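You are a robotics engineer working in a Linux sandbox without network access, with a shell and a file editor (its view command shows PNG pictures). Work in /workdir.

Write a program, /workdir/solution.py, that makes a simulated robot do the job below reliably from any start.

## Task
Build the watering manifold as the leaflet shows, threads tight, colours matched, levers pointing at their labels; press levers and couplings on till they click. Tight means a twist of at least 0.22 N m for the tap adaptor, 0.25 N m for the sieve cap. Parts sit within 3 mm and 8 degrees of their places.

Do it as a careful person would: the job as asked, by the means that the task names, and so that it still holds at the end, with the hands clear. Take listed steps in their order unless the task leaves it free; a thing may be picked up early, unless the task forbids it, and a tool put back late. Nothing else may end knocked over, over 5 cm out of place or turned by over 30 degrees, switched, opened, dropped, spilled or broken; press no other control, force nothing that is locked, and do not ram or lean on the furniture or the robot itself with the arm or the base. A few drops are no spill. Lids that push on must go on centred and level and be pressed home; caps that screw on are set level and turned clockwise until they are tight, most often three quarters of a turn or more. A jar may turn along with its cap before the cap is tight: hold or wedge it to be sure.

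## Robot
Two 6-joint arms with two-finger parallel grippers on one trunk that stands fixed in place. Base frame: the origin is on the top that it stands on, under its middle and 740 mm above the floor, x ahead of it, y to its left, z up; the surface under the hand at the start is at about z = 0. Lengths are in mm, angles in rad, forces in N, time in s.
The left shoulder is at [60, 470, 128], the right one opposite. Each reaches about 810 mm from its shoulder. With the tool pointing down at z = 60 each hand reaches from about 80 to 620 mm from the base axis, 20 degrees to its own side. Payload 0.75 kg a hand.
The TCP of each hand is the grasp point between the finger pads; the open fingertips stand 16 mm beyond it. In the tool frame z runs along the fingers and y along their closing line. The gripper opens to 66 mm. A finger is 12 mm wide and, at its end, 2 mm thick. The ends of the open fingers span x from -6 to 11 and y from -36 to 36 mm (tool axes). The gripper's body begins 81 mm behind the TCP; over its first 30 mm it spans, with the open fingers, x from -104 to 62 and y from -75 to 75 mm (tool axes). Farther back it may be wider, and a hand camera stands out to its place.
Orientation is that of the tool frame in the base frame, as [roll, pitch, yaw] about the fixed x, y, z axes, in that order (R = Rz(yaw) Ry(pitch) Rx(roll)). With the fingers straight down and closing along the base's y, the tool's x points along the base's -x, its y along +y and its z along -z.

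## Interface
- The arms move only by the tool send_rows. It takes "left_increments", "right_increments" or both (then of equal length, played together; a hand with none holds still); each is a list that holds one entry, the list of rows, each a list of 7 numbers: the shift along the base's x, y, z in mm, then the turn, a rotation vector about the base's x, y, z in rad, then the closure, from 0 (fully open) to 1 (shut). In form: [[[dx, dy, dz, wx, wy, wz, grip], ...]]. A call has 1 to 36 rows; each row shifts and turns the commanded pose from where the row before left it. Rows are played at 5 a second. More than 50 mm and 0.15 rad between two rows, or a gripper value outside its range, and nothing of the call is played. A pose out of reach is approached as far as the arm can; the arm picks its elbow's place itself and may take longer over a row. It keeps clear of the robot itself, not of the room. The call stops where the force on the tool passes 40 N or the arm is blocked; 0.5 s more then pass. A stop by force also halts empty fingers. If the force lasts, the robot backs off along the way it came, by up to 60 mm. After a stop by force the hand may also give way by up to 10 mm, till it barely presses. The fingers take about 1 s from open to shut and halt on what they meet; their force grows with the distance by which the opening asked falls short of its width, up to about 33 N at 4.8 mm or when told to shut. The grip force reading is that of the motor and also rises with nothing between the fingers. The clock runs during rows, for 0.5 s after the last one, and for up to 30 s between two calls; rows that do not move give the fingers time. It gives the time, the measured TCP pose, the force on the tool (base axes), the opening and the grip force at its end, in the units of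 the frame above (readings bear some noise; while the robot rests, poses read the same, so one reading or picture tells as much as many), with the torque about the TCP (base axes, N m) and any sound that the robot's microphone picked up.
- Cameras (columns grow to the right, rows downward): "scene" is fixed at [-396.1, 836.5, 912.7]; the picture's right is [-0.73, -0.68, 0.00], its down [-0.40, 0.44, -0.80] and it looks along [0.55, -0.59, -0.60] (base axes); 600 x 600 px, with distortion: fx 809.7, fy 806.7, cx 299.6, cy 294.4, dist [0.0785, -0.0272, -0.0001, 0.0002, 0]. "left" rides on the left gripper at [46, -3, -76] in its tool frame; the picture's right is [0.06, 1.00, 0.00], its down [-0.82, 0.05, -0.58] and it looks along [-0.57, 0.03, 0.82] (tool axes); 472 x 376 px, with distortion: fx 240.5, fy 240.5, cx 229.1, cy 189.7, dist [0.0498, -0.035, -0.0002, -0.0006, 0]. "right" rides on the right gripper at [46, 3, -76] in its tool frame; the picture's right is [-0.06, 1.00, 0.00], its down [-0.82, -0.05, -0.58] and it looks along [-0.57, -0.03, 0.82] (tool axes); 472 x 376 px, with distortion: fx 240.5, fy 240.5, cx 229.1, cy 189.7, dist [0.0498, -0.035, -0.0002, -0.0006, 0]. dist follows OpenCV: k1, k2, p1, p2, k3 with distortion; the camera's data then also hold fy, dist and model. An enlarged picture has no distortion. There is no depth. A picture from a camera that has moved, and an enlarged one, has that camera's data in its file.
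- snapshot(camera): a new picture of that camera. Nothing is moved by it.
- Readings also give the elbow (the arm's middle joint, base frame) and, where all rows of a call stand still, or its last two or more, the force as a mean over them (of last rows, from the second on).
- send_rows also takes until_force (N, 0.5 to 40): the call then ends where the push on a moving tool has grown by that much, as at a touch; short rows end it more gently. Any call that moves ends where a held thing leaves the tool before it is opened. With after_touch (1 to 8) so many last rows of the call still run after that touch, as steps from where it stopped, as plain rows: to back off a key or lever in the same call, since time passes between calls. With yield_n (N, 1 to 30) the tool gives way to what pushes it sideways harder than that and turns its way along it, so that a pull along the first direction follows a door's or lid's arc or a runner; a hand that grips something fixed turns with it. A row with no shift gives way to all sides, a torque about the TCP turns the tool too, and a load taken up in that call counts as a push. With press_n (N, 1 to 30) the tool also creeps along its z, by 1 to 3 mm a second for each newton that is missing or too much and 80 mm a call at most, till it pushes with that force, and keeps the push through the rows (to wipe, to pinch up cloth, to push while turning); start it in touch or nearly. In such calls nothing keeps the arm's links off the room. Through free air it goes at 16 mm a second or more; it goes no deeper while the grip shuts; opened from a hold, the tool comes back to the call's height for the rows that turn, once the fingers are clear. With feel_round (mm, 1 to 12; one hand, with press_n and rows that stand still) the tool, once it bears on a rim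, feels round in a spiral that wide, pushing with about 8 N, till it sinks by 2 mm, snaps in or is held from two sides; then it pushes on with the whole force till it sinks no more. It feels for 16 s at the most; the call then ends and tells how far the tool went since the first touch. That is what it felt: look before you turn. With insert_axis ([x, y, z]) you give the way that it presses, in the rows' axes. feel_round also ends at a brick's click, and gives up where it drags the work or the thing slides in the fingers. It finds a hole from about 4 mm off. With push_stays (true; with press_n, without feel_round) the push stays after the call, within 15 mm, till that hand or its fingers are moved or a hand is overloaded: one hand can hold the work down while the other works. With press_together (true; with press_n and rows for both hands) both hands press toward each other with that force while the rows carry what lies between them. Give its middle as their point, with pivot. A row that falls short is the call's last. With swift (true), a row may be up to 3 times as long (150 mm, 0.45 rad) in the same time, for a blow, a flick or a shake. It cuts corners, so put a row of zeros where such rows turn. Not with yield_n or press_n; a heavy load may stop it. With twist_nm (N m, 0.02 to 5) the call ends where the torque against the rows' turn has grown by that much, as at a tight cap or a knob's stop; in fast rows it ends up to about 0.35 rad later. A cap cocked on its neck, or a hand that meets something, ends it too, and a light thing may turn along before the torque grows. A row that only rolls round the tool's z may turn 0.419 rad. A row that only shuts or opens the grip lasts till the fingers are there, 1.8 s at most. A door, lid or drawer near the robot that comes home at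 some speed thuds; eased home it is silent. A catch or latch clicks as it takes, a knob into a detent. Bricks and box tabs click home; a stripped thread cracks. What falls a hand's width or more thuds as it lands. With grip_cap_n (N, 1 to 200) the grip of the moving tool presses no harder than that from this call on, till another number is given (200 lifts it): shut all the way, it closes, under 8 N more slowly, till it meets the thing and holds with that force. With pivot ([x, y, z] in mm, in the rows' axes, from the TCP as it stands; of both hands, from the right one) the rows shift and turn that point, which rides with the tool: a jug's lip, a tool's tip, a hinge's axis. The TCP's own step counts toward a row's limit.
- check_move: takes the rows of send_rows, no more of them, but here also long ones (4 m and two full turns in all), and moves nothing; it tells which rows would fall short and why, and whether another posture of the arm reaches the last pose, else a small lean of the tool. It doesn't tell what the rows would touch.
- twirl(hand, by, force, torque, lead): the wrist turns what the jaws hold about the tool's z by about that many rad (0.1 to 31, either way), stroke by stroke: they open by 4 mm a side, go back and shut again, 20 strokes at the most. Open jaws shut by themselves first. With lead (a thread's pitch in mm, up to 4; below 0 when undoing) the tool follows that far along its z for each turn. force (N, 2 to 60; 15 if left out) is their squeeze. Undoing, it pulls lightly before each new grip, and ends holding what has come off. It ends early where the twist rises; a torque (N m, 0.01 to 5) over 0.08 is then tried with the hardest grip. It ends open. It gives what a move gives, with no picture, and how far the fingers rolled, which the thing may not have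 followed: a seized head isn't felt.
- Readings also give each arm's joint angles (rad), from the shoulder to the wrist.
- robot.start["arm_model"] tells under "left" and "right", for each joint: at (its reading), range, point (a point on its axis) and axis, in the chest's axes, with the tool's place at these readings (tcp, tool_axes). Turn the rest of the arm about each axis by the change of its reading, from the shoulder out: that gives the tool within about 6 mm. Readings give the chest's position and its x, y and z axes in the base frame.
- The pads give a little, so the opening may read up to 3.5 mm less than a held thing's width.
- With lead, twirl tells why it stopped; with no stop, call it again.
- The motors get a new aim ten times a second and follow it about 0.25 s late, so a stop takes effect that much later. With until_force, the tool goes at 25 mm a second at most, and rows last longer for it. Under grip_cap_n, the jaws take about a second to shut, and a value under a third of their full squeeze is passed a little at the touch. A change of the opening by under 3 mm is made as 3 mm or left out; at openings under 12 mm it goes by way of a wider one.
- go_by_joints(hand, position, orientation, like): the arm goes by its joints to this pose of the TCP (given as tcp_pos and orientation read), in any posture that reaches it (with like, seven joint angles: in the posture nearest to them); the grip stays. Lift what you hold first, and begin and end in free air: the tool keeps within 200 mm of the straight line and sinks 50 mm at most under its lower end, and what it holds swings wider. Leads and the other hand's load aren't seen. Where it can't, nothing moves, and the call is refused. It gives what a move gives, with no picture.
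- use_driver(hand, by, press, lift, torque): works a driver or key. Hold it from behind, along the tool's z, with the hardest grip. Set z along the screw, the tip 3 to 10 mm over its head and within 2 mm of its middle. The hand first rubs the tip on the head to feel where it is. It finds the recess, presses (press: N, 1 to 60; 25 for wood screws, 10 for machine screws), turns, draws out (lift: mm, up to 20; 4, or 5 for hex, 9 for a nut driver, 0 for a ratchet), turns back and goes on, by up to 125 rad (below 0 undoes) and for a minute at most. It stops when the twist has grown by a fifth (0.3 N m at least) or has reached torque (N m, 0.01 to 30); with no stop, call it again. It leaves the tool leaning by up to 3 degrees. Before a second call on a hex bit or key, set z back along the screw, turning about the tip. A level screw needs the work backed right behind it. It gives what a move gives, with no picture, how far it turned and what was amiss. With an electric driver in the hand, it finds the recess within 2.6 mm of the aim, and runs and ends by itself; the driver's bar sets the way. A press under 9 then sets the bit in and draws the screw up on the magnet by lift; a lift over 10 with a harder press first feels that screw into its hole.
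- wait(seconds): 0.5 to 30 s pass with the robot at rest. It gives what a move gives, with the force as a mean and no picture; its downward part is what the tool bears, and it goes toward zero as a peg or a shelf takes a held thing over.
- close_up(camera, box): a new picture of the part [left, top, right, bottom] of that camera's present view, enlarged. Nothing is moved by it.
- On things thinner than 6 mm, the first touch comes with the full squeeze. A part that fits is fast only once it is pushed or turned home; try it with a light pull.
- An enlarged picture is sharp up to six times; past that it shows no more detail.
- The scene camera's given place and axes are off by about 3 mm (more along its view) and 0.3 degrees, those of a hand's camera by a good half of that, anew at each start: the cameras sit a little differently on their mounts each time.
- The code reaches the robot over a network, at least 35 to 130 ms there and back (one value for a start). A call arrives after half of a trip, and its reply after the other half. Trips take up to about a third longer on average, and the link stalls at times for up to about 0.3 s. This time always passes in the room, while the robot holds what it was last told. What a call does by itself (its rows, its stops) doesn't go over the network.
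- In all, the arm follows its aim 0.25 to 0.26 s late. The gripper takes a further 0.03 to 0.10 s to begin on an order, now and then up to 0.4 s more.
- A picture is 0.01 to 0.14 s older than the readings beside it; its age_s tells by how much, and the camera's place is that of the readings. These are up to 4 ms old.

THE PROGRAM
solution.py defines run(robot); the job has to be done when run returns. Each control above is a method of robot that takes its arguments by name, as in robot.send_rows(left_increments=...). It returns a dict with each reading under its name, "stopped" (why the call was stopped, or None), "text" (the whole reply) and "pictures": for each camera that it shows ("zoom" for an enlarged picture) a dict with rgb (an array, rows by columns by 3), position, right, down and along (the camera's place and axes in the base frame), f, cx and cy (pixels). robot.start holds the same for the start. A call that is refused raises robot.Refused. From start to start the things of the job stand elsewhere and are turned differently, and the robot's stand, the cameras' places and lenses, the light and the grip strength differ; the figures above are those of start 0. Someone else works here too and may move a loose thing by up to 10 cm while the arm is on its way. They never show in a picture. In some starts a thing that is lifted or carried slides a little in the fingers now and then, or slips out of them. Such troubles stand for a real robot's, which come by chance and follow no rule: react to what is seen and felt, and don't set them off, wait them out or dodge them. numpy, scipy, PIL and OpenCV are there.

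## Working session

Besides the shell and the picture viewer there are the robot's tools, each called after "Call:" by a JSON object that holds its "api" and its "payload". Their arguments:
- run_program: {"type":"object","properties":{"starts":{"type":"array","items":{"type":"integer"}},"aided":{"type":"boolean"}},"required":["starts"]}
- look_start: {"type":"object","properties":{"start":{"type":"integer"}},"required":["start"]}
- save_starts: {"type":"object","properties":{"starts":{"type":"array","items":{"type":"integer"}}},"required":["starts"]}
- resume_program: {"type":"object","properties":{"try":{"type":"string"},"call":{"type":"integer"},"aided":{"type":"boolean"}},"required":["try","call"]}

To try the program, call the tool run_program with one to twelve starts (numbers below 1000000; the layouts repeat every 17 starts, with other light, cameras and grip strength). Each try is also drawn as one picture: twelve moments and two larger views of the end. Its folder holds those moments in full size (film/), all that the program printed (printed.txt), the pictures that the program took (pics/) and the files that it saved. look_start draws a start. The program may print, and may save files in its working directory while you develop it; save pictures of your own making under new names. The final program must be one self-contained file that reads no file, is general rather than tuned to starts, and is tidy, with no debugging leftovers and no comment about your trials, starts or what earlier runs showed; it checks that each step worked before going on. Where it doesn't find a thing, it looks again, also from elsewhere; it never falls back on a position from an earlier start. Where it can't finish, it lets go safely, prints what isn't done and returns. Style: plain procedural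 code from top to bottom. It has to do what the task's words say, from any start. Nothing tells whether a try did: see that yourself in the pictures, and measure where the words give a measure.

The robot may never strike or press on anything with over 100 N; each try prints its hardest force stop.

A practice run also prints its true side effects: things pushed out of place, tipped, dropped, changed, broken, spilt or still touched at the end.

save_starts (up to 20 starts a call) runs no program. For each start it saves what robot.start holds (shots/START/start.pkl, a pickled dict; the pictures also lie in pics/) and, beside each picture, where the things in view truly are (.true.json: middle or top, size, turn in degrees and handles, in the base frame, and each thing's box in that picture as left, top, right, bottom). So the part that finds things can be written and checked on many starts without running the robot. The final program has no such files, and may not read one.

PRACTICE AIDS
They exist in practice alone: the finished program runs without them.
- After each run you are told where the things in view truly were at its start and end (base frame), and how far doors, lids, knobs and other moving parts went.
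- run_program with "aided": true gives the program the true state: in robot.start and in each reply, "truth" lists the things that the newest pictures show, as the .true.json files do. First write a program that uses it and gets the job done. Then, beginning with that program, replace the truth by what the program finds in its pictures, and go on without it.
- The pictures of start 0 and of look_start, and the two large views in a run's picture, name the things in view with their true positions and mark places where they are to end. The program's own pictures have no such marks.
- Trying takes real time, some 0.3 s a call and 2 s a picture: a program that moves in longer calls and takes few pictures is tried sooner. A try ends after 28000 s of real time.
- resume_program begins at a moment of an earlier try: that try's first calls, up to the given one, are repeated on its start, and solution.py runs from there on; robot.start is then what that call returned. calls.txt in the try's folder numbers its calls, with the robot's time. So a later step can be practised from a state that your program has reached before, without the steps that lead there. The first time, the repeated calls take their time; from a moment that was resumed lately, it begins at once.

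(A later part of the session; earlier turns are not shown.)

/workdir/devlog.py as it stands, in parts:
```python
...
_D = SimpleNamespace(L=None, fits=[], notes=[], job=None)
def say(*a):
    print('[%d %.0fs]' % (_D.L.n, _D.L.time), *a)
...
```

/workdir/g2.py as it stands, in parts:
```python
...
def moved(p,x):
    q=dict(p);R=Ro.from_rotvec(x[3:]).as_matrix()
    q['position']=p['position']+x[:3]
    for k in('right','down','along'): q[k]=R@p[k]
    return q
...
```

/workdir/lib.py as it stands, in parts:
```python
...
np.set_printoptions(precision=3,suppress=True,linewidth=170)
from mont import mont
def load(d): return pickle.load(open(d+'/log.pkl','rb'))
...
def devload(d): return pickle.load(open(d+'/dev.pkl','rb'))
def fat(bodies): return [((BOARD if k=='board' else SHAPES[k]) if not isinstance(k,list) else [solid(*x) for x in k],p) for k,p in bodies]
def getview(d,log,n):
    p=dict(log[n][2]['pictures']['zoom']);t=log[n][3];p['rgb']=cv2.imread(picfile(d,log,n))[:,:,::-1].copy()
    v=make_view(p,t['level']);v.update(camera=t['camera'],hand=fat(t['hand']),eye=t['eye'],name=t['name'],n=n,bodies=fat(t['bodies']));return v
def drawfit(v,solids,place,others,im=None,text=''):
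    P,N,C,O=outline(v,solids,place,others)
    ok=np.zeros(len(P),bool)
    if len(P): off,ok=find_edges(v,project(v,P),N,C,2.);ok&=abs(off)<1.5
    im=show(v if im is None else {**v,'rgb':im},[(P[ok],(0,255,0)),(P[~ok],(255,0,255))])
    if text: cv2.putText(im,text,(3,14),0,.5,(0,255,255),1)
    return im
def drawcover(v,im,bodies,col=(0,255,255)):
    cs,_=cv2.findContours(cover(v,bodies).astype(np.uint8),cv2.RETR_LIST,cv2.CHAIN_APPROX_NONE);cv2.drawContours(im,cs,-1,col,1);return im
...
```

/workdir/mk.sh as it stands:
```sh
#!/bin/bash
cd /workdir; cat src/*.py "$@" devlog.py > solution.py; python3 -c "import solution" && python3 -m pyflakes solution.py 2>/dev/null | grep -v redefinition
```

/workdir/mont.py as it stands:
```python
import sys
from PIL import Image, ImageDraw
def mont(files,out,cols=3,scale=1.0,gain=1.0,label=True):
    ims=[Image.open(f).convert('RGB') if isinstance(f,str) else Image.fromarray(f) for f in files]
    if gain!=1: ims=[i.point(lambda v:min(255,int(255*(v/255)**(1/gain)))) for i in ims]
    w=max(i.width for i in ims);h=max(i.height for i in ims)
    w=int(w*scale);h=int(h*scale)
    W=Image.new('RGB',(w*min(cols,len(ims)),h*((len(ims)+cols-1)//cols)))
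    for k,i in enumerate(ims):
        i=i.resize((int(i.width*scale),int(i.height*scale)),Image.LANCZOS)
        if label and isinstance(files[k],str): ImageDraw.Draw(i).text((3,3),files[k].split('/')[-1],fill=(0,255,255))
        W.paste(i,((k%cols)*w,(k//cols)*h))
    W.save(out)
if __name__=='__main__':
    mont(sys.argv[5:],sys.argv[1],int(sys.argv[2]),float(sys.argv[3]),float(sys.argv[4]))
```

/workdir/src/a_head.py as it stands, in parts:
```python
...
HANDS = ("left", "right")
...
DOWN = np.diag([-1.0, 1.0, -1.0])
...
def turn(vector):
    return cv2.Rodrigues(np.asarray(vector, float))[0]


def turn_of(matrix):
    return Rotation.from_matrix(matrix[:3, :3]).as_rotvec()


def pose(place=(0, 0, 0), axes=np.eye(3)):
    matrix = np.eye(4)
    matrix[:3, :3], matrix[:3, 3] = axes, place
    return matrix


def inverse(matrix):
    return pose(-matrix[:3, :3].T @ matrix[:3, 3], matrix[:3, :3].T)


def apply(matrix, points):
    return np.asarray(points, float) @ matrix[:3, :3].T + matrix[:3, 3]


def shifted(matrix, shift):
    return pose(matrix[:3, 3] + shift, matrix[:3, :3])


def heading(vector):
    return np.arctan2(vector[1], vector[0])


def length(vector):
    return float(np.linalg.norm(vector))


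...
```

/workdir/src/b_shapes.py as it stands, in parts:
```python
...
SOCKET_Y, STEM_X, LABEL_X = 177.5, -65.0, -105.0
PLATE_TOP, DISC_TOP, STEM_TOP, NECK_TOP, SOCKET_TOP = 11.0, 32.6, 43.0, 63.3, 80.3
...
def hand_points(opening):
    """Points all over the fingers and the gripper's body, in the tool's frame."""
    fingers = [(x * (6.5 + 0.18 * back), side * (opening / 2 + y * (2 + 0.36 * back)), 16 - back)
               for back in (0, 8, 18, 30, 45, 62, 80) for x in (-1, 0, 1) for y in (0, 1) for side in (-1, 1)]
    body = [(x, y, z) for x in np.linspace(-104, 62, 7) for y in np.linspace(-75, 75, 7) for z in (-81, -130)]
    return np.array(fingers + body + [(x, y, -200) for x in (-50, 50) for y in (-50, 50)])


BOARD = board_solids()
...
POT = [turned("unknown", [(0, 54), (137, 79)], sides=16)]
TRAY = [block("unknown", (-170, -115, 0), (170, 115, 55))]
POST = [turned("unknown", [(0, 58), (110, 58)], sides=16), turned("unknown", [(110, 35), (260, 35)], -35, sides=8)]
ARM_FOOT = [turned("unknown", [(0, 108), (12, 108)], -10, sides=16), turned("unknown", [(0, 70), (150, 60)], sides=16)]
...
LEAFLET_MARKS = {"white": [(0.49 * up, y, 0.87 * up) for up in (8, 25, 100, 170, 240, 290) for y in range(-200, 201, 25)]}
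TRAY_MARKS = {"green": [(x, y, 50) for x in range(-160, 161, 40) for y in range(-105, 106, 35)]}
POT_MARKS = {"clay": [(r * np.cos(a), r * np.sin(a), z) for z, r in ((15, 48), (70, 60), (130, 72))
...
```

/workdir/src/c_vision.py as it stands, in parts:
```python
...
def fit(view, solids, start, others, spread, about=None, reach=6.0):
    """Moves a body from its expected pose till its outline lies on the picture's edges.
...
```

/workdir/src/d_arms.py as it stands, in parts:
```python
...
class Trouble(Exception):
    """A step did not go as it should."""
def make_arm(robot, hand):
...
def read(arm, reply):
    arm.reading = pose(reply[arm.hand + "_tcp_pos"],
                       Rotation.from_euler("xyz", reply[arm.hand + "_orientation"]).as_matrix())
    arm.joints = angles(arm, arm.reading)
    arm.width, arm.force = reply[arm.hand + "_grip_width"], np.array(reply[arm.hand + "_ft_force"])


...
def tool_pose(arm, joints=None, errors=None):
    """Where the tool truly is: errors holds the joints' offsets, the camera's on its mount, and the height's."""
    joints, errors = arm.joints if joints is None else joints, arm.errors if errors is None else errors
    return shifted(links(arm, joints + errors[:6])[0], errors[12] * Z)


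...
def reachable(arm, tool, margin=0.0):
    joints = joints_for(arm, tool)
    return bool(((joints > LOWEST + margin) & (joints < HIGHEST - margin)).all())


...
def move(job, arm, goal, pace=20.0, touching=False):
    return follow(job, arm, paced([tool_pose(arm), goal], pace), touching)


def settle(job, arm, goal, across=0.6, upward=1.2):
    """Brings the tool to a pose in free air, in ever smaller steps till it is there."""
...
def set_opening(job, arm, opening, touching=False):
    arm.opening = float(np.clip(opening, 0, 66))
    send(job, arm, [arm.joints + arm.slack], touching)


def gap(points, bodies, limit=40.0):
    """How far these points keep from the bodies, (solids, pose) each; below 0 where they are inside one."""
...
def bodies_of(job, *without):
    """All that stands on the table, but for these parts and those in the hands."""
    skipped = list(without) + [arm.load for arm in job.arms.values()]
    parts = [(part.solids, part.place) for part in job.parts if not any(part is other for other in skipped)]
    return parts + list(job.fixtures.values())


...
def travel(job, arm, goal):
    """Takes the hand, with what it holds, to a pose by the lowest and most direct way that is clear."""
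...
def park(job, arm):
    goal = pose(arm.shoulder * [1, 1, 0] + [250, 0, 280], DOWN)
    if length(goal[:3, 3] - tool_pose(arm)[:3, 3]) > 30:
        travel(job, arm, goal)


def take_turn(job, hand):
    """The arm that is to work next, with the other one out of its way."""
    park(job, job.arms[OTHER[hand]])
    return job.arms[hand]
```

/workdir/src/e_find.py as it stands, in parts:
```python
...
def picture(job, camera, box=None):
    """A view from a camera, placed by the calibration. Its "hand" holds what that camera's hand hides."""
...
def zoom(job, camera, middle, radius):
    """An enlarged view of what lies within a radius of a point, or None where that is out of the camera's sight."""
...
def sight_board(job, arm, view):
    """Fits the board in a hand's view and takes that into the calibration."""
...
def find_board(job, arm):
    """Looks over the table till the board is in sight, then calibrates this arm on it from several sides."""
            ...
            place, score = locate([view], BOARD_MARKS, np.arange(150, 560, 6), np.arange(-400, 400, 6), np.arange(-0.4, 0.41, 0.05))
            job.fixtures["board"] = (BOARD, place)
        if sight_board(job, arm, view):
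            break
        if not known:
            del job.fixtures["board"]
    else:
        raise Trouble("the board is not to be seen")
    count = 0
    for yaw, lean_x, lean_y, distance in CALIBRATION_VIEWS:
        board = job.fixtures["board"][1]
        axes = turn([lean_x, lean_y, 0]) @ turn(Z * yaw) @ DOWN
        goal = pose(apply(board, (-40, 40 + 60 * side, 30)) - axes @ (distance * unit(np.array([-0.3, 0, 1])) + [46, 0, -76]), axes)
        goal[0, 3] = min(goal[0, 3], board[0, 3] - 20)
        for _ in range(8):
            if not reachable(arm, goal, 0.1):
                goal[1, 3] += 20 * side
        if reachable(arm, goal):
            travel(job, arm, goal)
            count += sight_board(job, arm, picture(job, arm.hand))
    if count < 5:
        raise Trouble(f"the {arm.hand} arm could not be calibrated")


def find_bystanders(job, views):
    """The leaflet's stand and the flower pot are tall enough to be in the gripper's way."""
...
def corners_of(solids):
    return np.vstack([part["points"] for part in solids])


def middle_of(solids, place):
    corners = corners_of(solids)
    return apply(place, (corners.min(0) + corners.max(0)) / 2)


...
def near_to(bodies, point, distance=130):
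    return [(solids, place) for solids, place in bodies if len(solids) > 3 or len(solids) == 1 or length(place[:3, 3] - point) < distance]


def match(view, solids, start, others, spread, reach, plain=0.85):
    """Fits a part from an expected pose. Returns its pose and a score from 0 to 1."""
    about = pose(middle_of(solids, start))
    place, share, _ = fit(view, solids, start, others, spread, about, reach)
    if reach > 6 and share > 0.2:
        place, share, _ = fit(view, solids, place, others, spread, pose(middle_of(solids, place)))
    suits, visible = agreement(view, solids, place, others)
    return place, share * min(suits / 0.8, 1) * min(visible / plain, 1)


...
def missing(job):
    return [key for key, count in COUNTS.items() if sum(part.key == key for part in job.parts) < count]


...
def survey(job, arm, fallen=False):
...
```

View /workdir/v/m1.png

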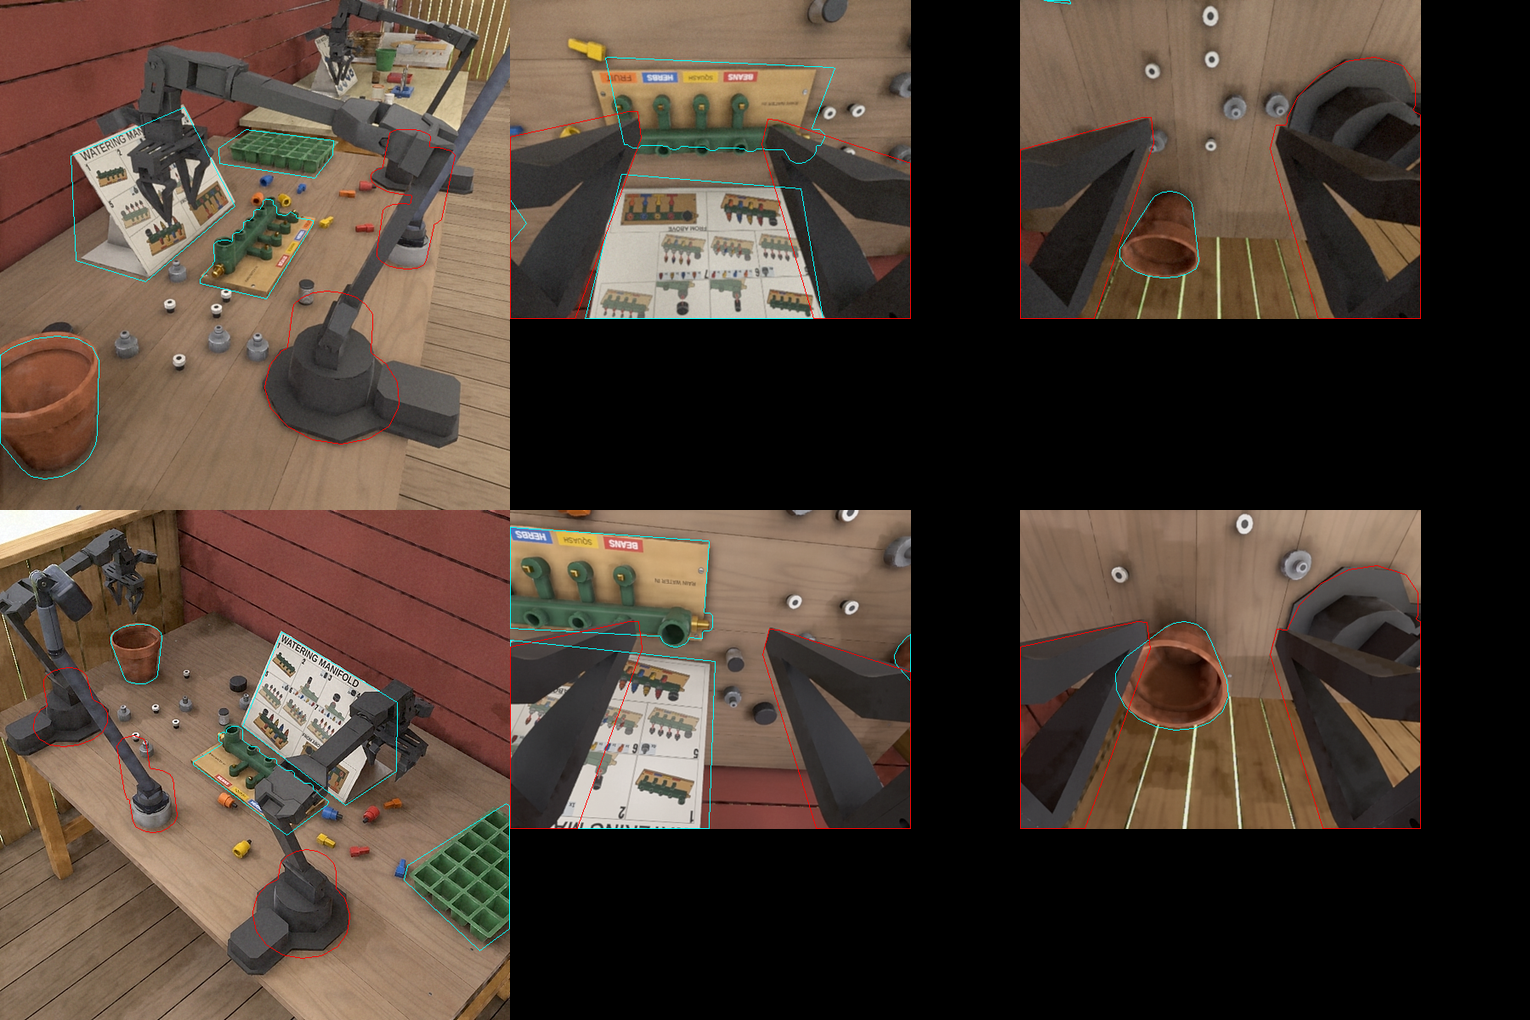

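```bash
cd /workdir && export OMP_NUM_THREADS=1 OPENBLAS_NUM_THREADS=1 && python3 - <<'E'
s=open('src/b_shapes.py').read()
s=s.replace('(-170, -115, 0), (170, 115, 55)','(-160, -108, 0), (160, 108, 52)').replace('for x in range(-160, 161, 40) for y in range(-105, 106, 35)','for x in range(-156, 157, 39) for y in range(-104, 105, 26)')
open('src/b_shapes.py','w').write(s)
s=open('src/e_find.py').read()
s=s.replace('''    count = 0
    for yaw,''','''    views = []
    for yaw,''').replace('''            count += sight_board(job, arm, picture(job, arm.hand))
    if count < 5:
        raise Trouble(f"the {arm.hand} arm could not be calibrated")
''','''            view = picture(job, arm.hand)
            views += [view] * sight_board(job, arm, view)
    if len(views) < 5:
        raise Trouble(f"the {arm.hand} arm could not be calibrated")
    return views[3:]
''')
open('src/e_find.py','w').write(s)
E
cat > src/f_handle.py <<'E'


# ---------------------------------------------------------------- picking up and putting down

# A part's width across the grip, the height on it of the grip's middle, and how far the fingertips reach past that.
GRIPS = {"sieve": (31, 40, 7), "cap": (54.4, 14, 8), "valve": (21, 18.5, 3), "adaptor": (37.5, 12, 7),
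         "lever": (20, 8, 5), "coupling": (30, 13, 8)}
FINGERTIP = 16.0
TIPPING_LEAN = 0.66


def upright(part):
    return part.place[2, 2] > 0.9 or part.kind == "sieve" and part.place[2, 2] < -0.9


def grasps(part, place, leans=(0.0,)):
    """Poses of the tool that hold a part across, with the closing line level and the fingers leaning about it."""
    _, height, beyond = GRIPS[part.kind]
    standing = abs(place[2, 2]) > 0.9
    if part.kind == "lever":
        lines = [heading(place[:3, 0]) + side * np.pi / 2 for side in (-1, 1)]
    elif standing:
        lines = np.arange(24) * np.pi / 12
    else:
        lines = [heading(place[:3, 2]) + side * np.pi / 2 for side in (-1, 1)]
    centre = apply(place, (0, 0, 23 if part.kind == "sieve" and not standing else height))
    for angle in lines:
        line = turn(Z * angle) @ X
        for lean in leans:
            down = turn(line * lean) @ -Z
            depth = min(beyond, (centre[2] - 2.5 - 6 * abs(np.sin(lean))) / np.cos(lean))
            yield pose(centre + down * (depth - FINGERTIP), np.transpose([np.cross(line, down), line, down]))


def wide(part):
    return min(GRIPS[part.kind][0] + 20, 66)


def backed(tool, distance):
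    return shifted(tool, -distance * tool[:3, 2])


def room_at(arm, tool, opening, bodies):
    """How freely the hand can come to a pose along its fingers: the gap it keeps, or -inf if it is out of reach."""
    if not (reachable(arm, tool, 0.02) and reachable(arm, backed(tool, 30), 0.02)):
        return -np.inf
    points = hand_points(opening)
    return gap(np.vstack([apply(tool, points), apply(backed(tool, 45), points)]), bodies, 25)


def look_at(job, arm, part, reach):
    """Finds a known part anew in the hand's camera, within reach mm of where it was."""
    middle = middle_of(part.solids, part.place)
    view = zoom(job, arm.hand, middle, 28 + reach)
    if not view:
        return False
    others = view["hand"] + near_to(bodies_of(job, part), middle)
    yaw = 1e-3 if part.kind != "lever" and abs(part.place[2, 2]) > 0.9 else 0.015 * reach
    place, score = match(view, part.solids, part.place, others, [reach, reach, 2, 1e-3, 1e-3, yaw],
                         reach * view["f"] / length(middle - view["camera"][:3, 3]), 0.5)
    if score > 0.55:
        part.place = place
    return score > 0.55


def look_in_hand(job, arm):
    """Measures how the held part sits between the fingers; False where it is not seen there."""
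    part = arm.load
    middle = middle_of(part.solids, tool_pose(arm) @ part.in_hand)
    view = zoom(job, arm.hand, middle, 1.25 * np.linalg.norm(np.ptp(corners_of(part.solids), axis=0)) / 2)
    start, tool = tool_pose(arm) @ part.in_hand, tool_pose(arm)
    about = pose(apply(tool, (0, 0, 8)), tool[:3, :3])
    for spread, reach in (([1.5, 1.5, 1.5, 0.01, 0.02, 0.01], 12), ([5, 1.5, 5, 0.02, 0.2, 0.02], 40)):
        place, score = match(view, part.solids, start, view["hand"], spread, reach, 0.3, about)
        if score > 0.6:
            part.in_hand = inverse(tool) @ place
            return True
    return False


def pick(job, arm, part, tool):
    """Takes a part with this grasp, looking again on the way down in case it has been moved."""
    grasp = inverse(part.place) @ tool
    set_opening(job, arm, wide(part))
    hover = next((up for up in (backed(tool, 70), backed(tool, 50)) if reachable(arm, up)), backed(tool, 30))
    travel(job, arm, hover)
    for reach, back in ((22, 30), (5, 8)):
        if not look_at(job, arm, part, reach):
            job.parts = [other for other in job.parts if other is not part]
            job.lost = middle_of(part.solids, part.place)
            raise Trouble(f"the {part.kind} is no longer where it was")
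        move(job, arm, backed(part.place @ grasp, back))
    settle(job, arm, part.place @ grasp)
    set_opening(job, arm, 0)
    if not -4.5 < arm.width - GRIPS[part.kind][0] < 2:
        raise Trouble(f"the fingers closed to {arm.width} mm on the {part.kind}")
    arm.load, part.in_hand = part, inverse(tool_pose(arm)) @ part.place
    part.in_hand[1, 3] -= apply(part.in_hand, (0, 0, GRIPS[part.kind][1]))[1]
    move(job, arm, shifted(tool_pose(arm), 30 * Z))
    if not look_in_hand(job, arm):
        raise Trouble(f"the {part.kind} is not seen in the hand")


def let_go(job, arm, back=45):
    """Opens the fingers a little and draws them away."""
    part = arm.load
    part.place, arm.load = tool_pose(arm) @ part.in_hand, None
    set_opening(job, arm, GRIPS[part.kind][0] + 12, True)
    move(job, arm, backed(tool_pose(arm), back))
E
python3 - <<'E'
s=open('/workdir/src/e_find.py').read()
s=s.replace('''def match(view, solids, start, others, spread, reach, plain=0.85):''','''def match(view, solids, start, others, spread, reach, plain=0.85, about=None):''')
s=s.replace('''    about = pose(middle_of(solids, start))
    place, share, _ = fit(view, solids, start, others, spread, about, reach)
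    if reach > 6 and share > 0.2:
        place, share, _ = fit(view, solids, place, others, spread, pose(middle_of(solids, place)))
''','''    about = pose(middle_of(solids, start)) if about is None else about
    place, share, _ = fit(view, solids, start, others, spread, about, reach)
    if 0.2 < share < 0.75:
        place, share, _ = fit(view, solids, place, others, spread, about, 10)
''')
open('/workdir/src/e_find.py','w').write(s)
E
cat > m2.py <<'E'
def begin(robot):
    job = SimpleNamespace(robot=robot, arms={h: make_arm(robot, h) for h in HANDS}, parts=[], sightings=[], levels={}, fixtures={}, lost=None)
    job.fixtures["post"] = (POST, pose())
    for h in HANDS: job.fixtures[h] = (ARM_FOOT, pose(job.arms[h].shoulder * [1, 1, 0]))
    return job
def st(arm, tag):
    T = tool_pose(arm); r = _D.L.last
    say(tag, T[:3, 3], 'tilt', T[:2, 2] * 1000, 'lead', arm.slack * 1000, 'F', arm.force, 'w', arm.width)
def local_board(job, arm, target):
    board = job.fixtures["board"][1]
    view = zoom(job, arm.hand, apply(board, target), 60)
    others = view["hand"] + [(p.solids, p.place) for p in job.parts if p.fitted] + ([(arm.load.solids, tool_pose(arm) @ arm.load.in_hand)] if arm.load else [])
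    place, share, _ = fit(view, BOARD, board, others, [1.5, 1.5, 1.5, .003, .003, .003], pose(apply(board, target)), 10)
    say('  board', round(share, 2), apply(place, target) - apply(board, target))
    return place
def seat(job, arm, target, entry, depth):
    part = arm.load; board = job.fixtures["board"][1]
    bodies = bodies_of(job)
    opts = [pose(apply(board, (*target, entry + 25)), turn(Z * a) @ DOWN) for a in (0, .5, -.5, 1, -1, 1.57, -1.57)]
    opts = [shifted(t, -t[:3, :3] @ part.in_hand[:3, 3]) for t in opts]
    t = max(opts, key=lambda t: room_at(arm, t, 30, bodies)); R = t[:3, :3]
    travel(job, arm, t)
    for up in (12, 5):
        look_in_hand(job, arm); say('  in hand', part.in_hand[:3, 3], part.in_hand[:3, 2])
        b = local_board(job, arm, (*target, entry))
        goal = pose(apply(b, (*target, entry)) - R @ part.in_hand[:3, 3], R)
        move(job, arm, shifted(goal, Z * up)); st(arm, ' moved %s' % (tool_pose(arm)[:3, 3] - goal[:3, 3]))
    settle(job, arm, shifted(goal, Z * 3), .4, 2); st(arm, ' settled %s' % (tool_pose(arm)[:3, 3] - goal[:3, 3]))
    for d in depth:
        move(job, arm, shifted(goal, -Z * d), 6, True); st(arm, ' down %d %s' % (d, tool_pose(arm)[:3, 3] - goal[:3, 3]))
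    return goal
def get(job, arm, kind):
    best = None
    for p in job.parts:
        if p.kind == kind and not p.fitted:
            bodies = bodies_of(job, p)
            for t in grasps(p, p.place):
                sc = room_at(arm, t, wide(p), bodies) - 3 * abs(turn_of(t[:3, :3] @ DOWN.T)[2]) - .01 * length(t[:2, 3] - [350, 100])
                if best is None or sc > best[0]: best = (sc, p, t)
    pick(job, arm, best[1], best[2]); st(arm, 'picked ' + kind); say('  in hand', best[1].in_hand[:3, 3], best[1].in_hand[:3, 2])
    return best[1]
def check(job, arm, part, target):
    b = local_board(job, arm, target)
    view = zoom(job, arm.hand, middle_of(part.solids, part.place), 40)
    pl, sc = match(view, part.solids, part.place, view['hand'] + [(BOARD, b)], [3, 3, 10, .03, .03, .001], 50, .2)
    say('  check', round(sc, 2), (inverse(b) @ pl)[:3, 3], pl[:3, 2]); part.fitted = True
    if sc > .5: part.place = pl
def main(robot):
    job = begin(robot); arm = take_turn(job, 'left')
    views = find_board(job, arm); find_bystanders(job, views); views += survey(job, arm); find_bystanders(job, views); say(missing(job))
    for kind, target, entry, depth in (('sieve', (0, SOCKET_Y), SOCKET_TOP, (10, 22, 30)), ('cap', (0, SOCKET_Y), SOCKET_TOP, (5, 12, 20)),
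                                       ('valve', (0, 97.5), NECK_TOP, (6, 13, 18)), ('adaptor', (0, 97.5), NECK_TOP, (5, 12, 20))):
        part = get(job, arm, kind)
        goal = seat(job, arm, target, entry, depth)
        if kind in ('cap', 'adaptor'):
            for tq in (.26, .32):
                r = robot.twirl(hand='left', by=12, force=20, torque=tq, lead=2); read(arm, r); arm.slack *= 0
                say([l for l in r['text'].split('\n') if not l.startswith(('right', 'chest', 'left_'))], r['left_moment'], r['left_ft_force'], r['left_grip_width'], tool_pose(arm)[:3, 3] - goal[:3, 3])
        let_go(job, arm); check(job, arm, part, (*target, entry))
    robot.close_up(camera='scene', box=[0, 0, 600, 600]); park(job, arm); zoom(job, 'scene', apply(job.fixtures['board'][1], (0, 130, 60)), 70)
E
./mk.sh m2.py
```

```text
(no output)
```

Call:
{"api": "run_program", "payload": {"starts": [6]}}

```text
start 6: the program ran to its end; ended at 383 s after 183 calls; force stops 0; side effects: none; picture: runs/010_start6/film.png
truly, at the start (base frame, mm): check valve middle [315.0, 323.0, 12.0], turned 70.0 degrees; check valve middle [308.0, 525.0, 12.0], turned 119.0 degrees; check valve middle [312.0, 375.0, 12.0], turned 99.0 degrees; check valve middle [403.0, 396.0, 12.0], turned -84.0 degrees; mesh sieve middle [165.0, 263.0, 23.0], turned 172.0 degrees; tap adaptor middle [269.0, 450.0, 22.0], turned 106.0 degrees; red tap lever middle [115.0, -82.0, 8.0], turned 123.0 degrees; tap adaptor middle [415.0, 525.0, 22.0], turned -13.0 degrees; yellow hose coupling middle [363.0, -157.0, 15.0], turned -47.0 degrees; yellow tap lever middle [212.0, -79.0, 8.0], turned -18.0 degrees; tap adaptor middle [450.0, 287.0, 22.0], turned -93.0 degrees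; blue hose coupling middle [453.0, -274.0, 15.0], turned -102.0 degrees; blue tap lever middle [342.0, -259.0, 8.0], turned -179.0 degrees; tap adaptor middle [198.0, 443.0, 22.0], turned 65.0 degrees; orange hose coupling middle [431.0, -139.0, 15.0], turned -83.0 degrees; orange tap lever middle [204.0, -276.0, 8.0], turned 102.0 degrees
truly, at the end (base frame, mm): check valve middle [315.0, 323.0, 12.0], turned 70.0 degrees; check valve middle [308.0, 525.0, 12.0], turned 119.0 degrees; check valve middle [312.0, 375.0, 12.0], turned 99.0 degrees; mesh sieve middle [358.0, 235.0, 74.0], turned 173.0 degrees; tap adaptor middle [358.0, 155.0, 84.0], turned -101.0 degrees; red hose coupling middle [156.0, -339.0, 15.0], turned -166.0 degrees; red tap lever middle [115.0, -82.0, 8.0], turned 123.0 degrees; tap adaptor middle [415.0, 525.0, 22.0], turned -13.0 degrees; yellow hose coupling middle [363.0, -157.0, 15.0], turned -47.0 degrees; yellow tap lever middle [212.0, -79.0, 8.0], turned -18.0 degrees; tap adaptor middle [450.0, 287.0, 22.0], turned -93.0 degrees; blue hose coupling middle [453.0, -274.0, 15.0], turned -102.0 degrees; blue tap lever middle [342.0, -259.0, 8.0], turned -179.0 degrees; tap adaptor middle [198.0, 443.0, 22.0], turned 65.0 degrees; orange hose coupling middle [431.0, -139.0, 15.0], turned -83.0 degrees; orange tap lever middle [204.0, -276.0, 8.0], turned 102.0 degrees
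 [-0.3 -0.1  1.8] w 19.5
[140 268s]  settled [0.02 0.09 1.78] [347.76 153.83  97.13] tilt [-0.59  0.94] lead [-1.5   6.17  3.96  2.29  0.28  2.23] F [0.5 0.2 2.3] w 19.5
[141 269s]  down 6 [-0.15  0.78 -6.58] [347.59 154.53  88.77] tilt [ 2.37 -1.09] lead [-1.92 10.92 -0.98  1.41  3.97  2.26] F [ 1.1 -2.8  1.7] w 19.5
[142 270s]  down 13 [ -0.14   0.77 -12.31] [347.6  154.51  83.04] tilt [ 2.45 -3.1 ] lead [-2.1  13.28 -0.1  -1.93  2.27  1.2 ] F [0.7 0.  8. ] w 19.5
[143 271s]  down 18 [  0.28   0.08 -12.69] [348.02 153.82  82.66] tilt [ 7.72 -7.82] lead [-1.62 20.85  4.85 -2.71 -3.22 -2.65] F [-2.4  0.6 15.4] w 19.5
[146 274s]   board 0.57 [-0.08 -0.17  0.61]
[147 274s]   check 0.92 [ 0.42 97.23 51.26] [-0.01  0.    1.  ]
[158 286s] picked adaptor [259.24 449.94  48.26] tilt [-9.54 -2.05] lead [-1.5 -8.  -5.5  2.5  2.  -2.5] F [ 0.7  0.6 -3.5] w 35.8
[158 286s]   in hand [-0.55  0.62 20.48] [ 0.  0. -1.]
[160 290s]   in hand [-0.06  0.93 20.91] [ 0.  0. -1.]
[161 290s]   board 0.6 [ 3.38 -0.37 -0.73]
[162 292s]  moved [-0.17  0.6  10.09] [350.84 154.02  93.57] tilt [-1.68  7.66] lead [ 1.5   3.41  5.5  -2.5  -2.    2.5 ] F [ 0.5 -0.8  2.7] w 35.8
[163 292s]   in hand [-0.52  1.05 21.09] [ 0.  0. -1.]
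[164 292s]   board 0.61 [ 3.78 -0.24 -0.89]
[165 293s]  moved [-0.12 -0.78  3.42] [350.84 152.89  86.91] tilt [-3.06  0.4 ] lead [ 1.5   3.18  5.5  -0.39 -1.28  1.34] F [-0.4  0.1  7.6] w 35.8
[171 299s]  settled [-0.18 -0.54  3.31] [350.77 153.13  86.81] tilt [1.1  4.17] lead [ 1.5  -8.    5.5  -1.36 -2.    0.08] F [ 2.7 -4.2  6. ] w 35.8
[172 301s]  down 5 [ 0.82 -0.97  1.05] [351.77 152.7   84.55] tilt [ 8.49 -7.74] lead [ 2.1  18.45 11.07 -3.6  -6.58 -2.38] F [-1.3 -0.7 18.1] w 35.8
[173 302s]  down 12 [ 0.84 -1.07 -0.23] [351.79 152.6   83.26] tilt [ 13.71 -13.22] lead [  1.7   30.13  13.6   -3.57 -13.22  -2.22] F [-3.5  2.9 25.7] w 35.8
[174 304s]  down 20 [ 1.05 -1.28 -1.56] [352.01 152.39  81.94] tilt [ 20.72 -21.85] lead [  1.85  44.96  14.73  -2.6  -18.08   0.9 ] F [-7.5  6.4 32.5] w 35.8
[175 372s] ['time: 372.4', 'fingers rolled: 2.985', 'strokes: 4', 'stopped: the grip shut on nothing'] [-0.12, -0.18, 0.03] [3.2, -2.4, 1.2] 45.4 [  3.06  -1.33 -20.  ]
[176 374s] ['time: 374.5', 'fingers rolled: 0.0', 'strokes: 0', 'stopped: the jaws are shut, and hold nothing'] [-0.11, -0.15, 0.03] [3.2, -3.1, 2.3] 45.4 [  3.06  -1.33 -20.  ]
[179 377s]   board 0.63 [1.47 0.48 1.13]
[180 377s]   check 0.58 [-0.45 96.52 60.03] [-0.  0.  1.]
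[183 383s] end; cpu 16
```

```bash
cd /workdir && cut -c1-210 runs/010_start6/printed.txt | head -52
```

```text
[52 67s] [('lever', 'red'), ('lever', 'orange'), ('coupling', 'red'), ('coupling', 'yellow'), ('coupling', 'blue')]
[67 88s] picked sieve [155.91 265.85  73.57] tilt [-3.06  8.46] lead [-1.5  -8.   -5.5   1.89  0.86 -2.5 ] F [-0.6 -0.5 -3.1] w 29.4
[67 88s]   in hand [-0.29  0.95 48.68] [ 0.01  0.   -1.  ]
[69 91s]   in hand [-0.23  1.15 48.96] [-0. -0. -1.]
[70 91s]   board 0.72 [ 0.39 -0.07  0.93]
[71 92s]  moved [-0.58 -0.45 11.44] [347.43 232.91 141.63] tilt [-6.35  4.91] lead [ 1.5   2.97  5.5  -1.9  -2.    2.5 ] F [-0.2 -0.2  2.2] w 29.4
[72 92s]   in hand [-0.21  0.93 48.95] [-0. -0. -1.]
[73 92s]   board 0.73 [ 0.37 -0.26  0.89]
[74 93s]  moved [ 0.05 -0.28  3.15] [348.06 233.11 133.29] tilt [-3.32  6.15] lead [ 1.5   1.55  5.5  -2.5  -2.    2.5 ] F [0.1 0.1 1.3] w 29.4
[74 93s]  settled [ 0.05 -0.28  3.15] [348.06 233.11 133.29] tilt [-3.32  6.15] lead [ 1.5   1.55  5.5  -2.5  -2.    2.5 ] F [0.1 0.1 1.3] w 29.4
[75 95s]  down 10 [  0.49   0.39 -12.59] [348.5  233.78 117.55] tilt [-3.35  6.06] lead [ 0.89  0.83  5.79 -4.74 -1.56  3.16] F [ 0.9 -0.6  0.5] w 29.4
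[76 96s]  down 22 [  1.12   0.87 -24.22] [349.13 234.26 105.92] tilt [-3.34  6.05] lead [-1.17  0.47  7.59 -5.25 -2.98  1.47] F [ 1.1 -0.4  0.9] w 29.4
[77 97s]  down 30 [  0.85   1.17 -31.44] [348.86 234.56  98.69] tilt [-3.24  6.21] lead [-3.32  2.54  7.63 -5.48 -5.11 -1.02] F [0.4 0.9 8.8] w 29.4
[80 100s]   board 0.58 [ 0.38 -0.08  1.  ]
[81 100s]   check 0.75 [ -0.92 178.06  47.62] [ 0.01 -0.    1.  ]
[96 117s] picked cap [534.93 549.19  47.61] tilt [-8.18  1.41] lead [ 0.7  -8.   -2.91 -2.35 -0.65  1.65] F [ 0.1  1.  -3.5] w 52.5
[96 117s]   in hand [-1.27  0.92 20.46] [ 0.01  0.01 -1.  ]
[98 121s]   in hand [-1.45  0.96 20.37] [ 0.01  0.01 -1.  ]
[99 121s]   board 0.68 [ 0.62 -0.09  1.  ]
[100 122s]  moved [ 0.35  0.01 12.74] [347.36 233.52 114.4 ] tilt [ 8.07 -0.28] lead [ 1.5   8.    2.89 -2.5   2.    2.5 ] F [ 0.  -1.4  2.6] w 52.5
[101 122s]   in hand [-1.43  0.39 20.61] [ 0.02  0.01 -1.  ]
[102 122s]   board 0.66 [ 0.6  -0.16  0.77]
[103 124s]  moved [-0.1  -0.01  5.79] [346.91 234.02 107.47] tilt [-4.2  -5.45] lead [-1.5  8.   5.5  2.5 -2.  -2.5] F [ 0.6 -0.5  1.6] w 52.5
[108 129s]  settled [-0.07 -0.37  3.77] [346.94 233.66 105.45] tilt [-1.06 -3.  ] lead [ 0.42 -6.96  5.5   2.5   0.58 -2.5 ] F [ 3.2 -3.6 -0.3] w 52.5
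[109 130s]  down 5 [ 0.49 -0.03 -2.92] [347.49 233.99  98.76] tilt [ 6.21 -2.31] lead [-1.09 13.26  5.95  0.14 -1.45 -1.  ] F [ 0.9 -0.7  1.6] w 52.5
[110 131s]  down 12 [ 0.1  -0.13 -3.85] [347.1  233.9   97.83] tilt [ 8.33 -4.16] lead [ -0.28  23.82  13.8   -4.19 -17.05   4.35] F [-2.9  2.3 16.9] w 52.5
[111 132s]  down 20 [ 0.43 -0.12 -5.53] [347.43 233.9   96.15] tilt [ 20.88 -13.43] lead [  2.6   41.44  13.08  -5.35 -18.37   6.23] F [-6.7  5.4 26.7] w 52.2
[112 185s] ['time: 184.9', 'fingers rolled: 12.008', 'strokes: 5'] [0.0, 0.02, 0.0] [0.8, -0.8, -0.1] 65.9 [-3.97 -4.1   4.3 ]
[113 240s] ['time: 239.5', 'fingers rolled: 6.196', 'strokes: 4', 'stopped: the twist at the wrist rose to the torque asked for'] [-0.01, -0.02, -0.01] [0.0, 1.0, 0.6] 65.6 [2.64 0.86 9.83]
[116 242s]   board 0.54 [1.74 0.35 1.41]
[117 242s]   check 0.14 [ -1.47 176.46  95.01] [ 0.05 -0.01  1.  ]
[132 260s] picked valve [393.83 396.32  57.37] tilt [-7.89 -1.87] lead [-1.5  -8.   -5.03  1.84  2.    2.5 ] F [-0.2  0.7 -3.2] w 19.5
[132 260s]   in hand [-0.64  0.78 31.32] [ 0.01  0.   -1.  ]
[134 264s]   in hand [-0.4   0.92 31.65] [-0.  0. -1.]
[135 264s]   board 0.68 [-0.14 -0.11  0.57]
[136 265s]  moved [ 0.44  0.52 12.91] [348.05 154.06 108.43] tilt [4.14 1.89] lead [ 1.5   8.    5.5  -2.5  -2.    1.87] F [0.3 0.4 1.1] w 19.5
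[137 265s]   in hand [-0.48  0.98 31.55] [-0. -0. -1.]
[138 265s]   board 0.65 [0.08 0.15 0.5 ]
[139 267s]  moved [-0.61  0.16  4.2 ] [347.13 153.9   99.55] tilt [-4.93 -2.76] lead [-0.26  8.    2.67  2.5  -0.47 -2.5 ] F [-0.3 -0.1  1.8] w 19.5
[140 268s]  settled [0.02 0.09 1.78] [347.76 153.83  97.13] tilt [-0.59  0.94] lead [-1.5   6.17  3.96  2.29  0.28  2.23] F [0.5 0.2 2.3] w 19.5
[141 269s]  down 6 [-0.15  0.78 -6.58] [347.59 154.53  88.77] tilt [ 2.37 -1.09] lead [-1.92 10.92 -0.98  1.41  3.97  2.26] F [ 1.1 -2.8  1.7] w 19.5
[142 270s]  down 13 [ -0.14   0.77 -12.31] [347.6  154.51  83.04] tilt [ 2.45 -3.1 ] lead [-2.1  13.28 -0.1  -1.93  2.27  1.2 ] F [0.7 0.  8. ] w 19.5
[143 271s]  down 18 [  0.28   0.08 -12.69] [348.02 153.82  82.66] tilt [ 7.72 -7.82] lead [-1.62 20.85  4.85 -2.71 -3.22 -2.65] F [-2.4  0.6 15.4] w 19.5
[146 274s]   board 0.57 [-0.08 -0.17  0.61]
[147 274s]   check 0.92 [ 0.42 97.23 51.26] [-0.01  0.    1.  ]
[158 286s] picked adaptor [259.24 449.94  48.26] tilt [-9.54 -2.05] lead [-1.5 -8.  -5.5  2.5  2.  -2.5] F [ 0.7  0.6 -3.5] w 35.8
[158 286s]   in hand [-0.55  0.62 20.48] [ 0.  0. -1.]
[160 290s]   in hand [-0.06  0.93 20.91] [ 0.  0. -1.]
[161 290s]   board 0.6 [ 3.38 -0.37 -0.73]
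[162 292s]  moved [-0.17  0.6  10.09] [350.84 154.02  93.57] tilt [-1.68  7.66] lead [ 1.5   3.41  5.5  -2.5  -2.    2.5 ] F [ 0.5 -0.8  2.7] w 35.8
[163 292s]   in hand [-0.52  1.05 21.09] [ 0.  0. -1.]
[164 292s]   board 0.61 [ 3.78 -0.24 -0.89]
```

View /workdir/runs/010_start6/film.png

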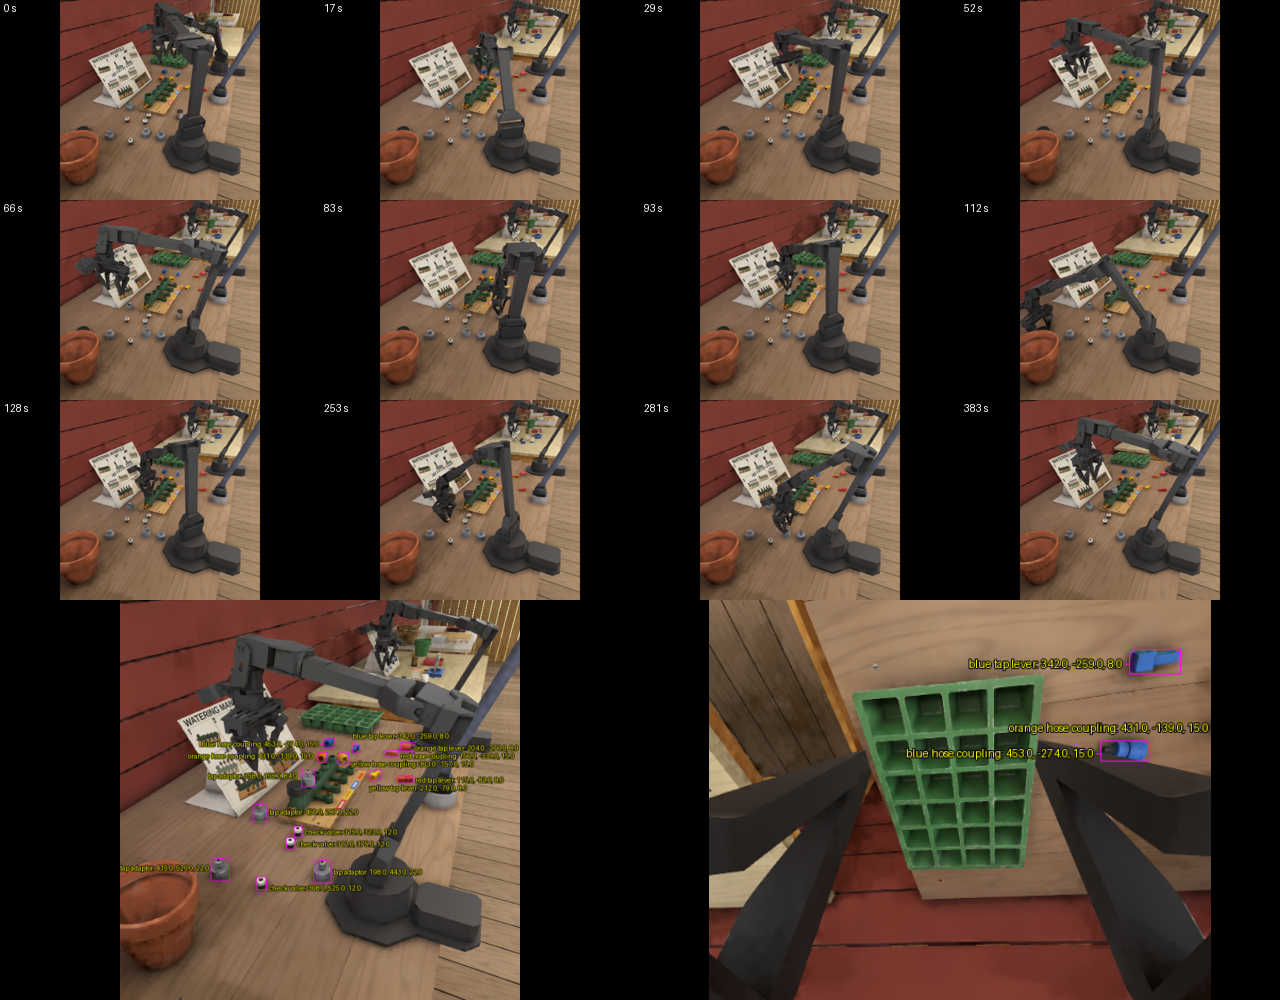

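```bash
cd /workdir && export OMP_NUM_THREADS=1 OPENBLAS_NUM_THREADS=1 && cat >> lib.py <<'E'
def fits(d,ns,out='v/m1.png',cols=4,scale=.8,gain=1.3):
    log=load(d);D=devload(d);ims=[]
    for n in ns:
        v=getview(d,log,n);F=[f for f in D['fits'] if f['n']==n];im=v['rgb'].astype(np.uint8)
        last={}
        for f in F: last[str(f['key'])]=f
        for f in last.values(): im=drawfit(v,fat([(f['key'],0)])[0][0],f['place'],fat(f['others']),im)
        cv2.putText(im,f"{n} "+' '.join('%.2f'%f['share'] for f in last.values()),(3,14),0,.5,(0,255,255),1)
        im=drawcover(v,im,v['hand'])
        ims.append(cv2.resize(im,(376,376)) if im.shape[0]==600 else im)
    mont(ims,out,cols,scale,gain)
E
python3 -c "
from lib import *
fits('runs/010_start6',[72,73,81,101,102,116,117,137,138,147,163,164,179,180,183,128])"
```

```text
Traceback (most recent call last):
  File "<string>", line 3, in <module>
    fits('runs/010_start6',[72,73,81,101,102,116,117,137,138,147,163,164,179,180,183,128])
    ~~~~^^^^^^^^^^^^^^^^^^^^^^^^^^^^^^^^^^^^^^^^^^^^^^^^^^^^^^^^^^^^^^^^^^^^^^^^^^^^^^^^^^
  File "/workdir/lib.py", line 82, in fits
    v=getview(d,log,n);F=[f for f in D['fits'] if f['n']==n];im=v['rgb'].astype(np.uint8)
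  File "/workdir/lib.py", line 17, in getview
    p=dict(log[n][2]['pictures']['zoom']);t=log[n][3];p['rgb']=cv2.imread(picfile(d,log,n))[:,:,::-1].copy()
           ~~~~~~~~~~~~~~~~~~~~~^^^^^^^^
KeyError: 'zoom'
```

View /workdir/v/m1.png

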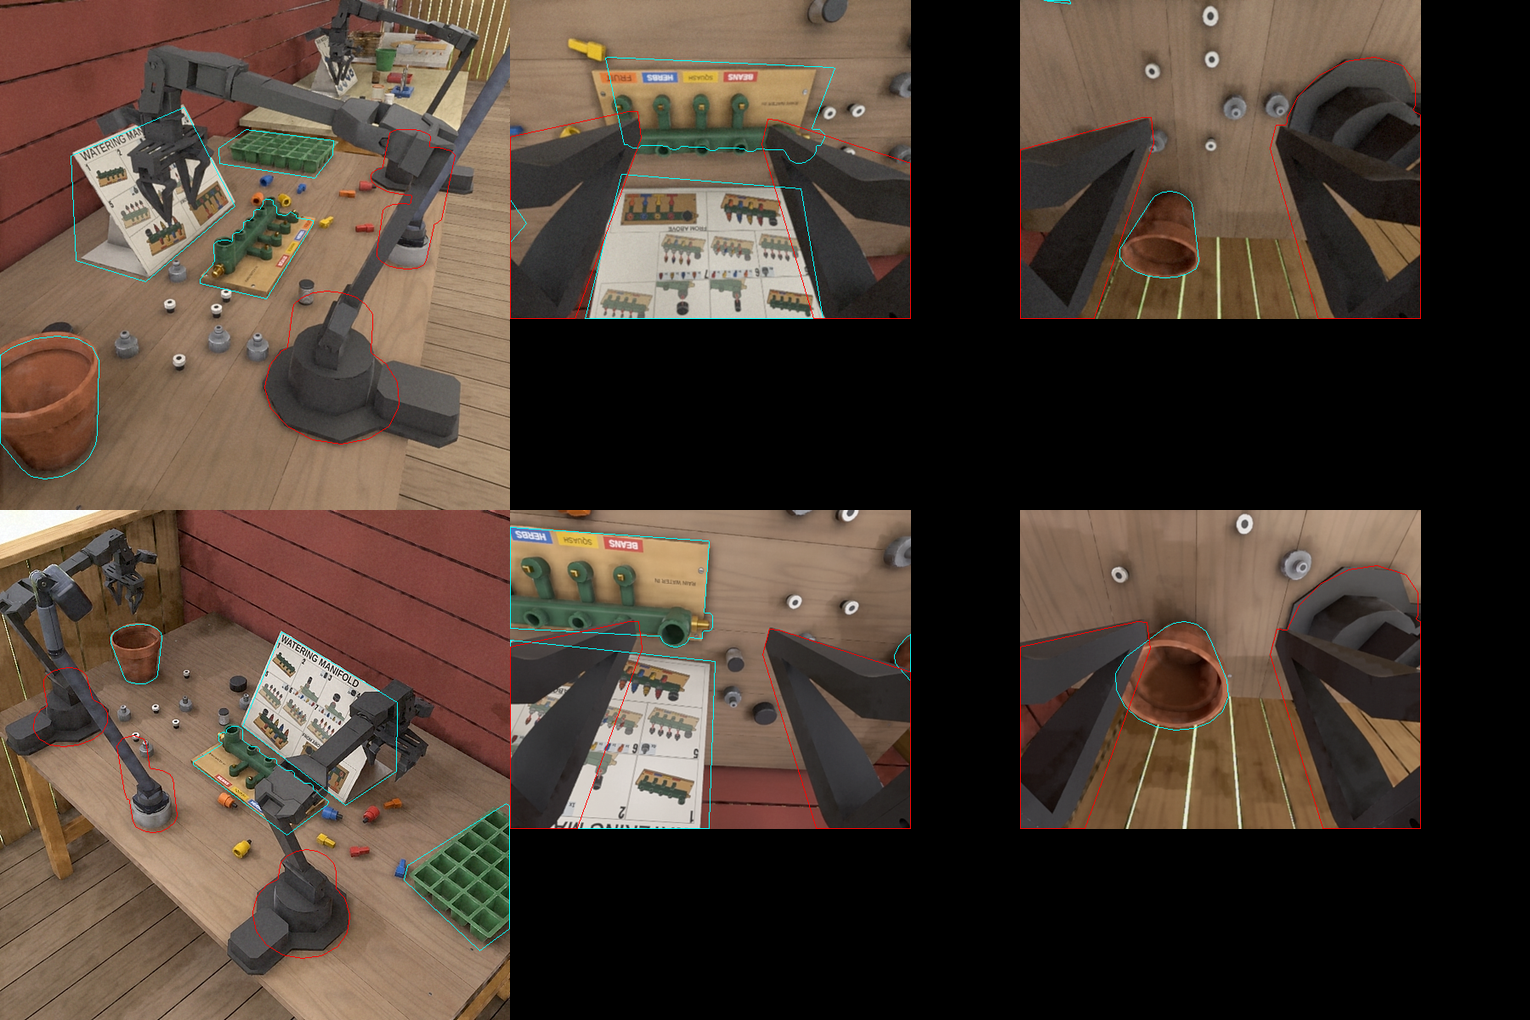

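```bash
cd /workdir && export OMP_NUM_THREADS=1 OPENBLAS_NUM_THREADS=1 && rm v/m1.png; sed -i "s/^from mont import mont/from mont import mont\nif os.path.exists('v\/m1.png'): os.remove('v\/m1.png')/" lib.py; python3 -c "
from lib import *
fits('runs/010_start6',[72,73,81,101,102,116,117,137,138,147,163,164,179,180,183])"
```

```text
(no output)
```

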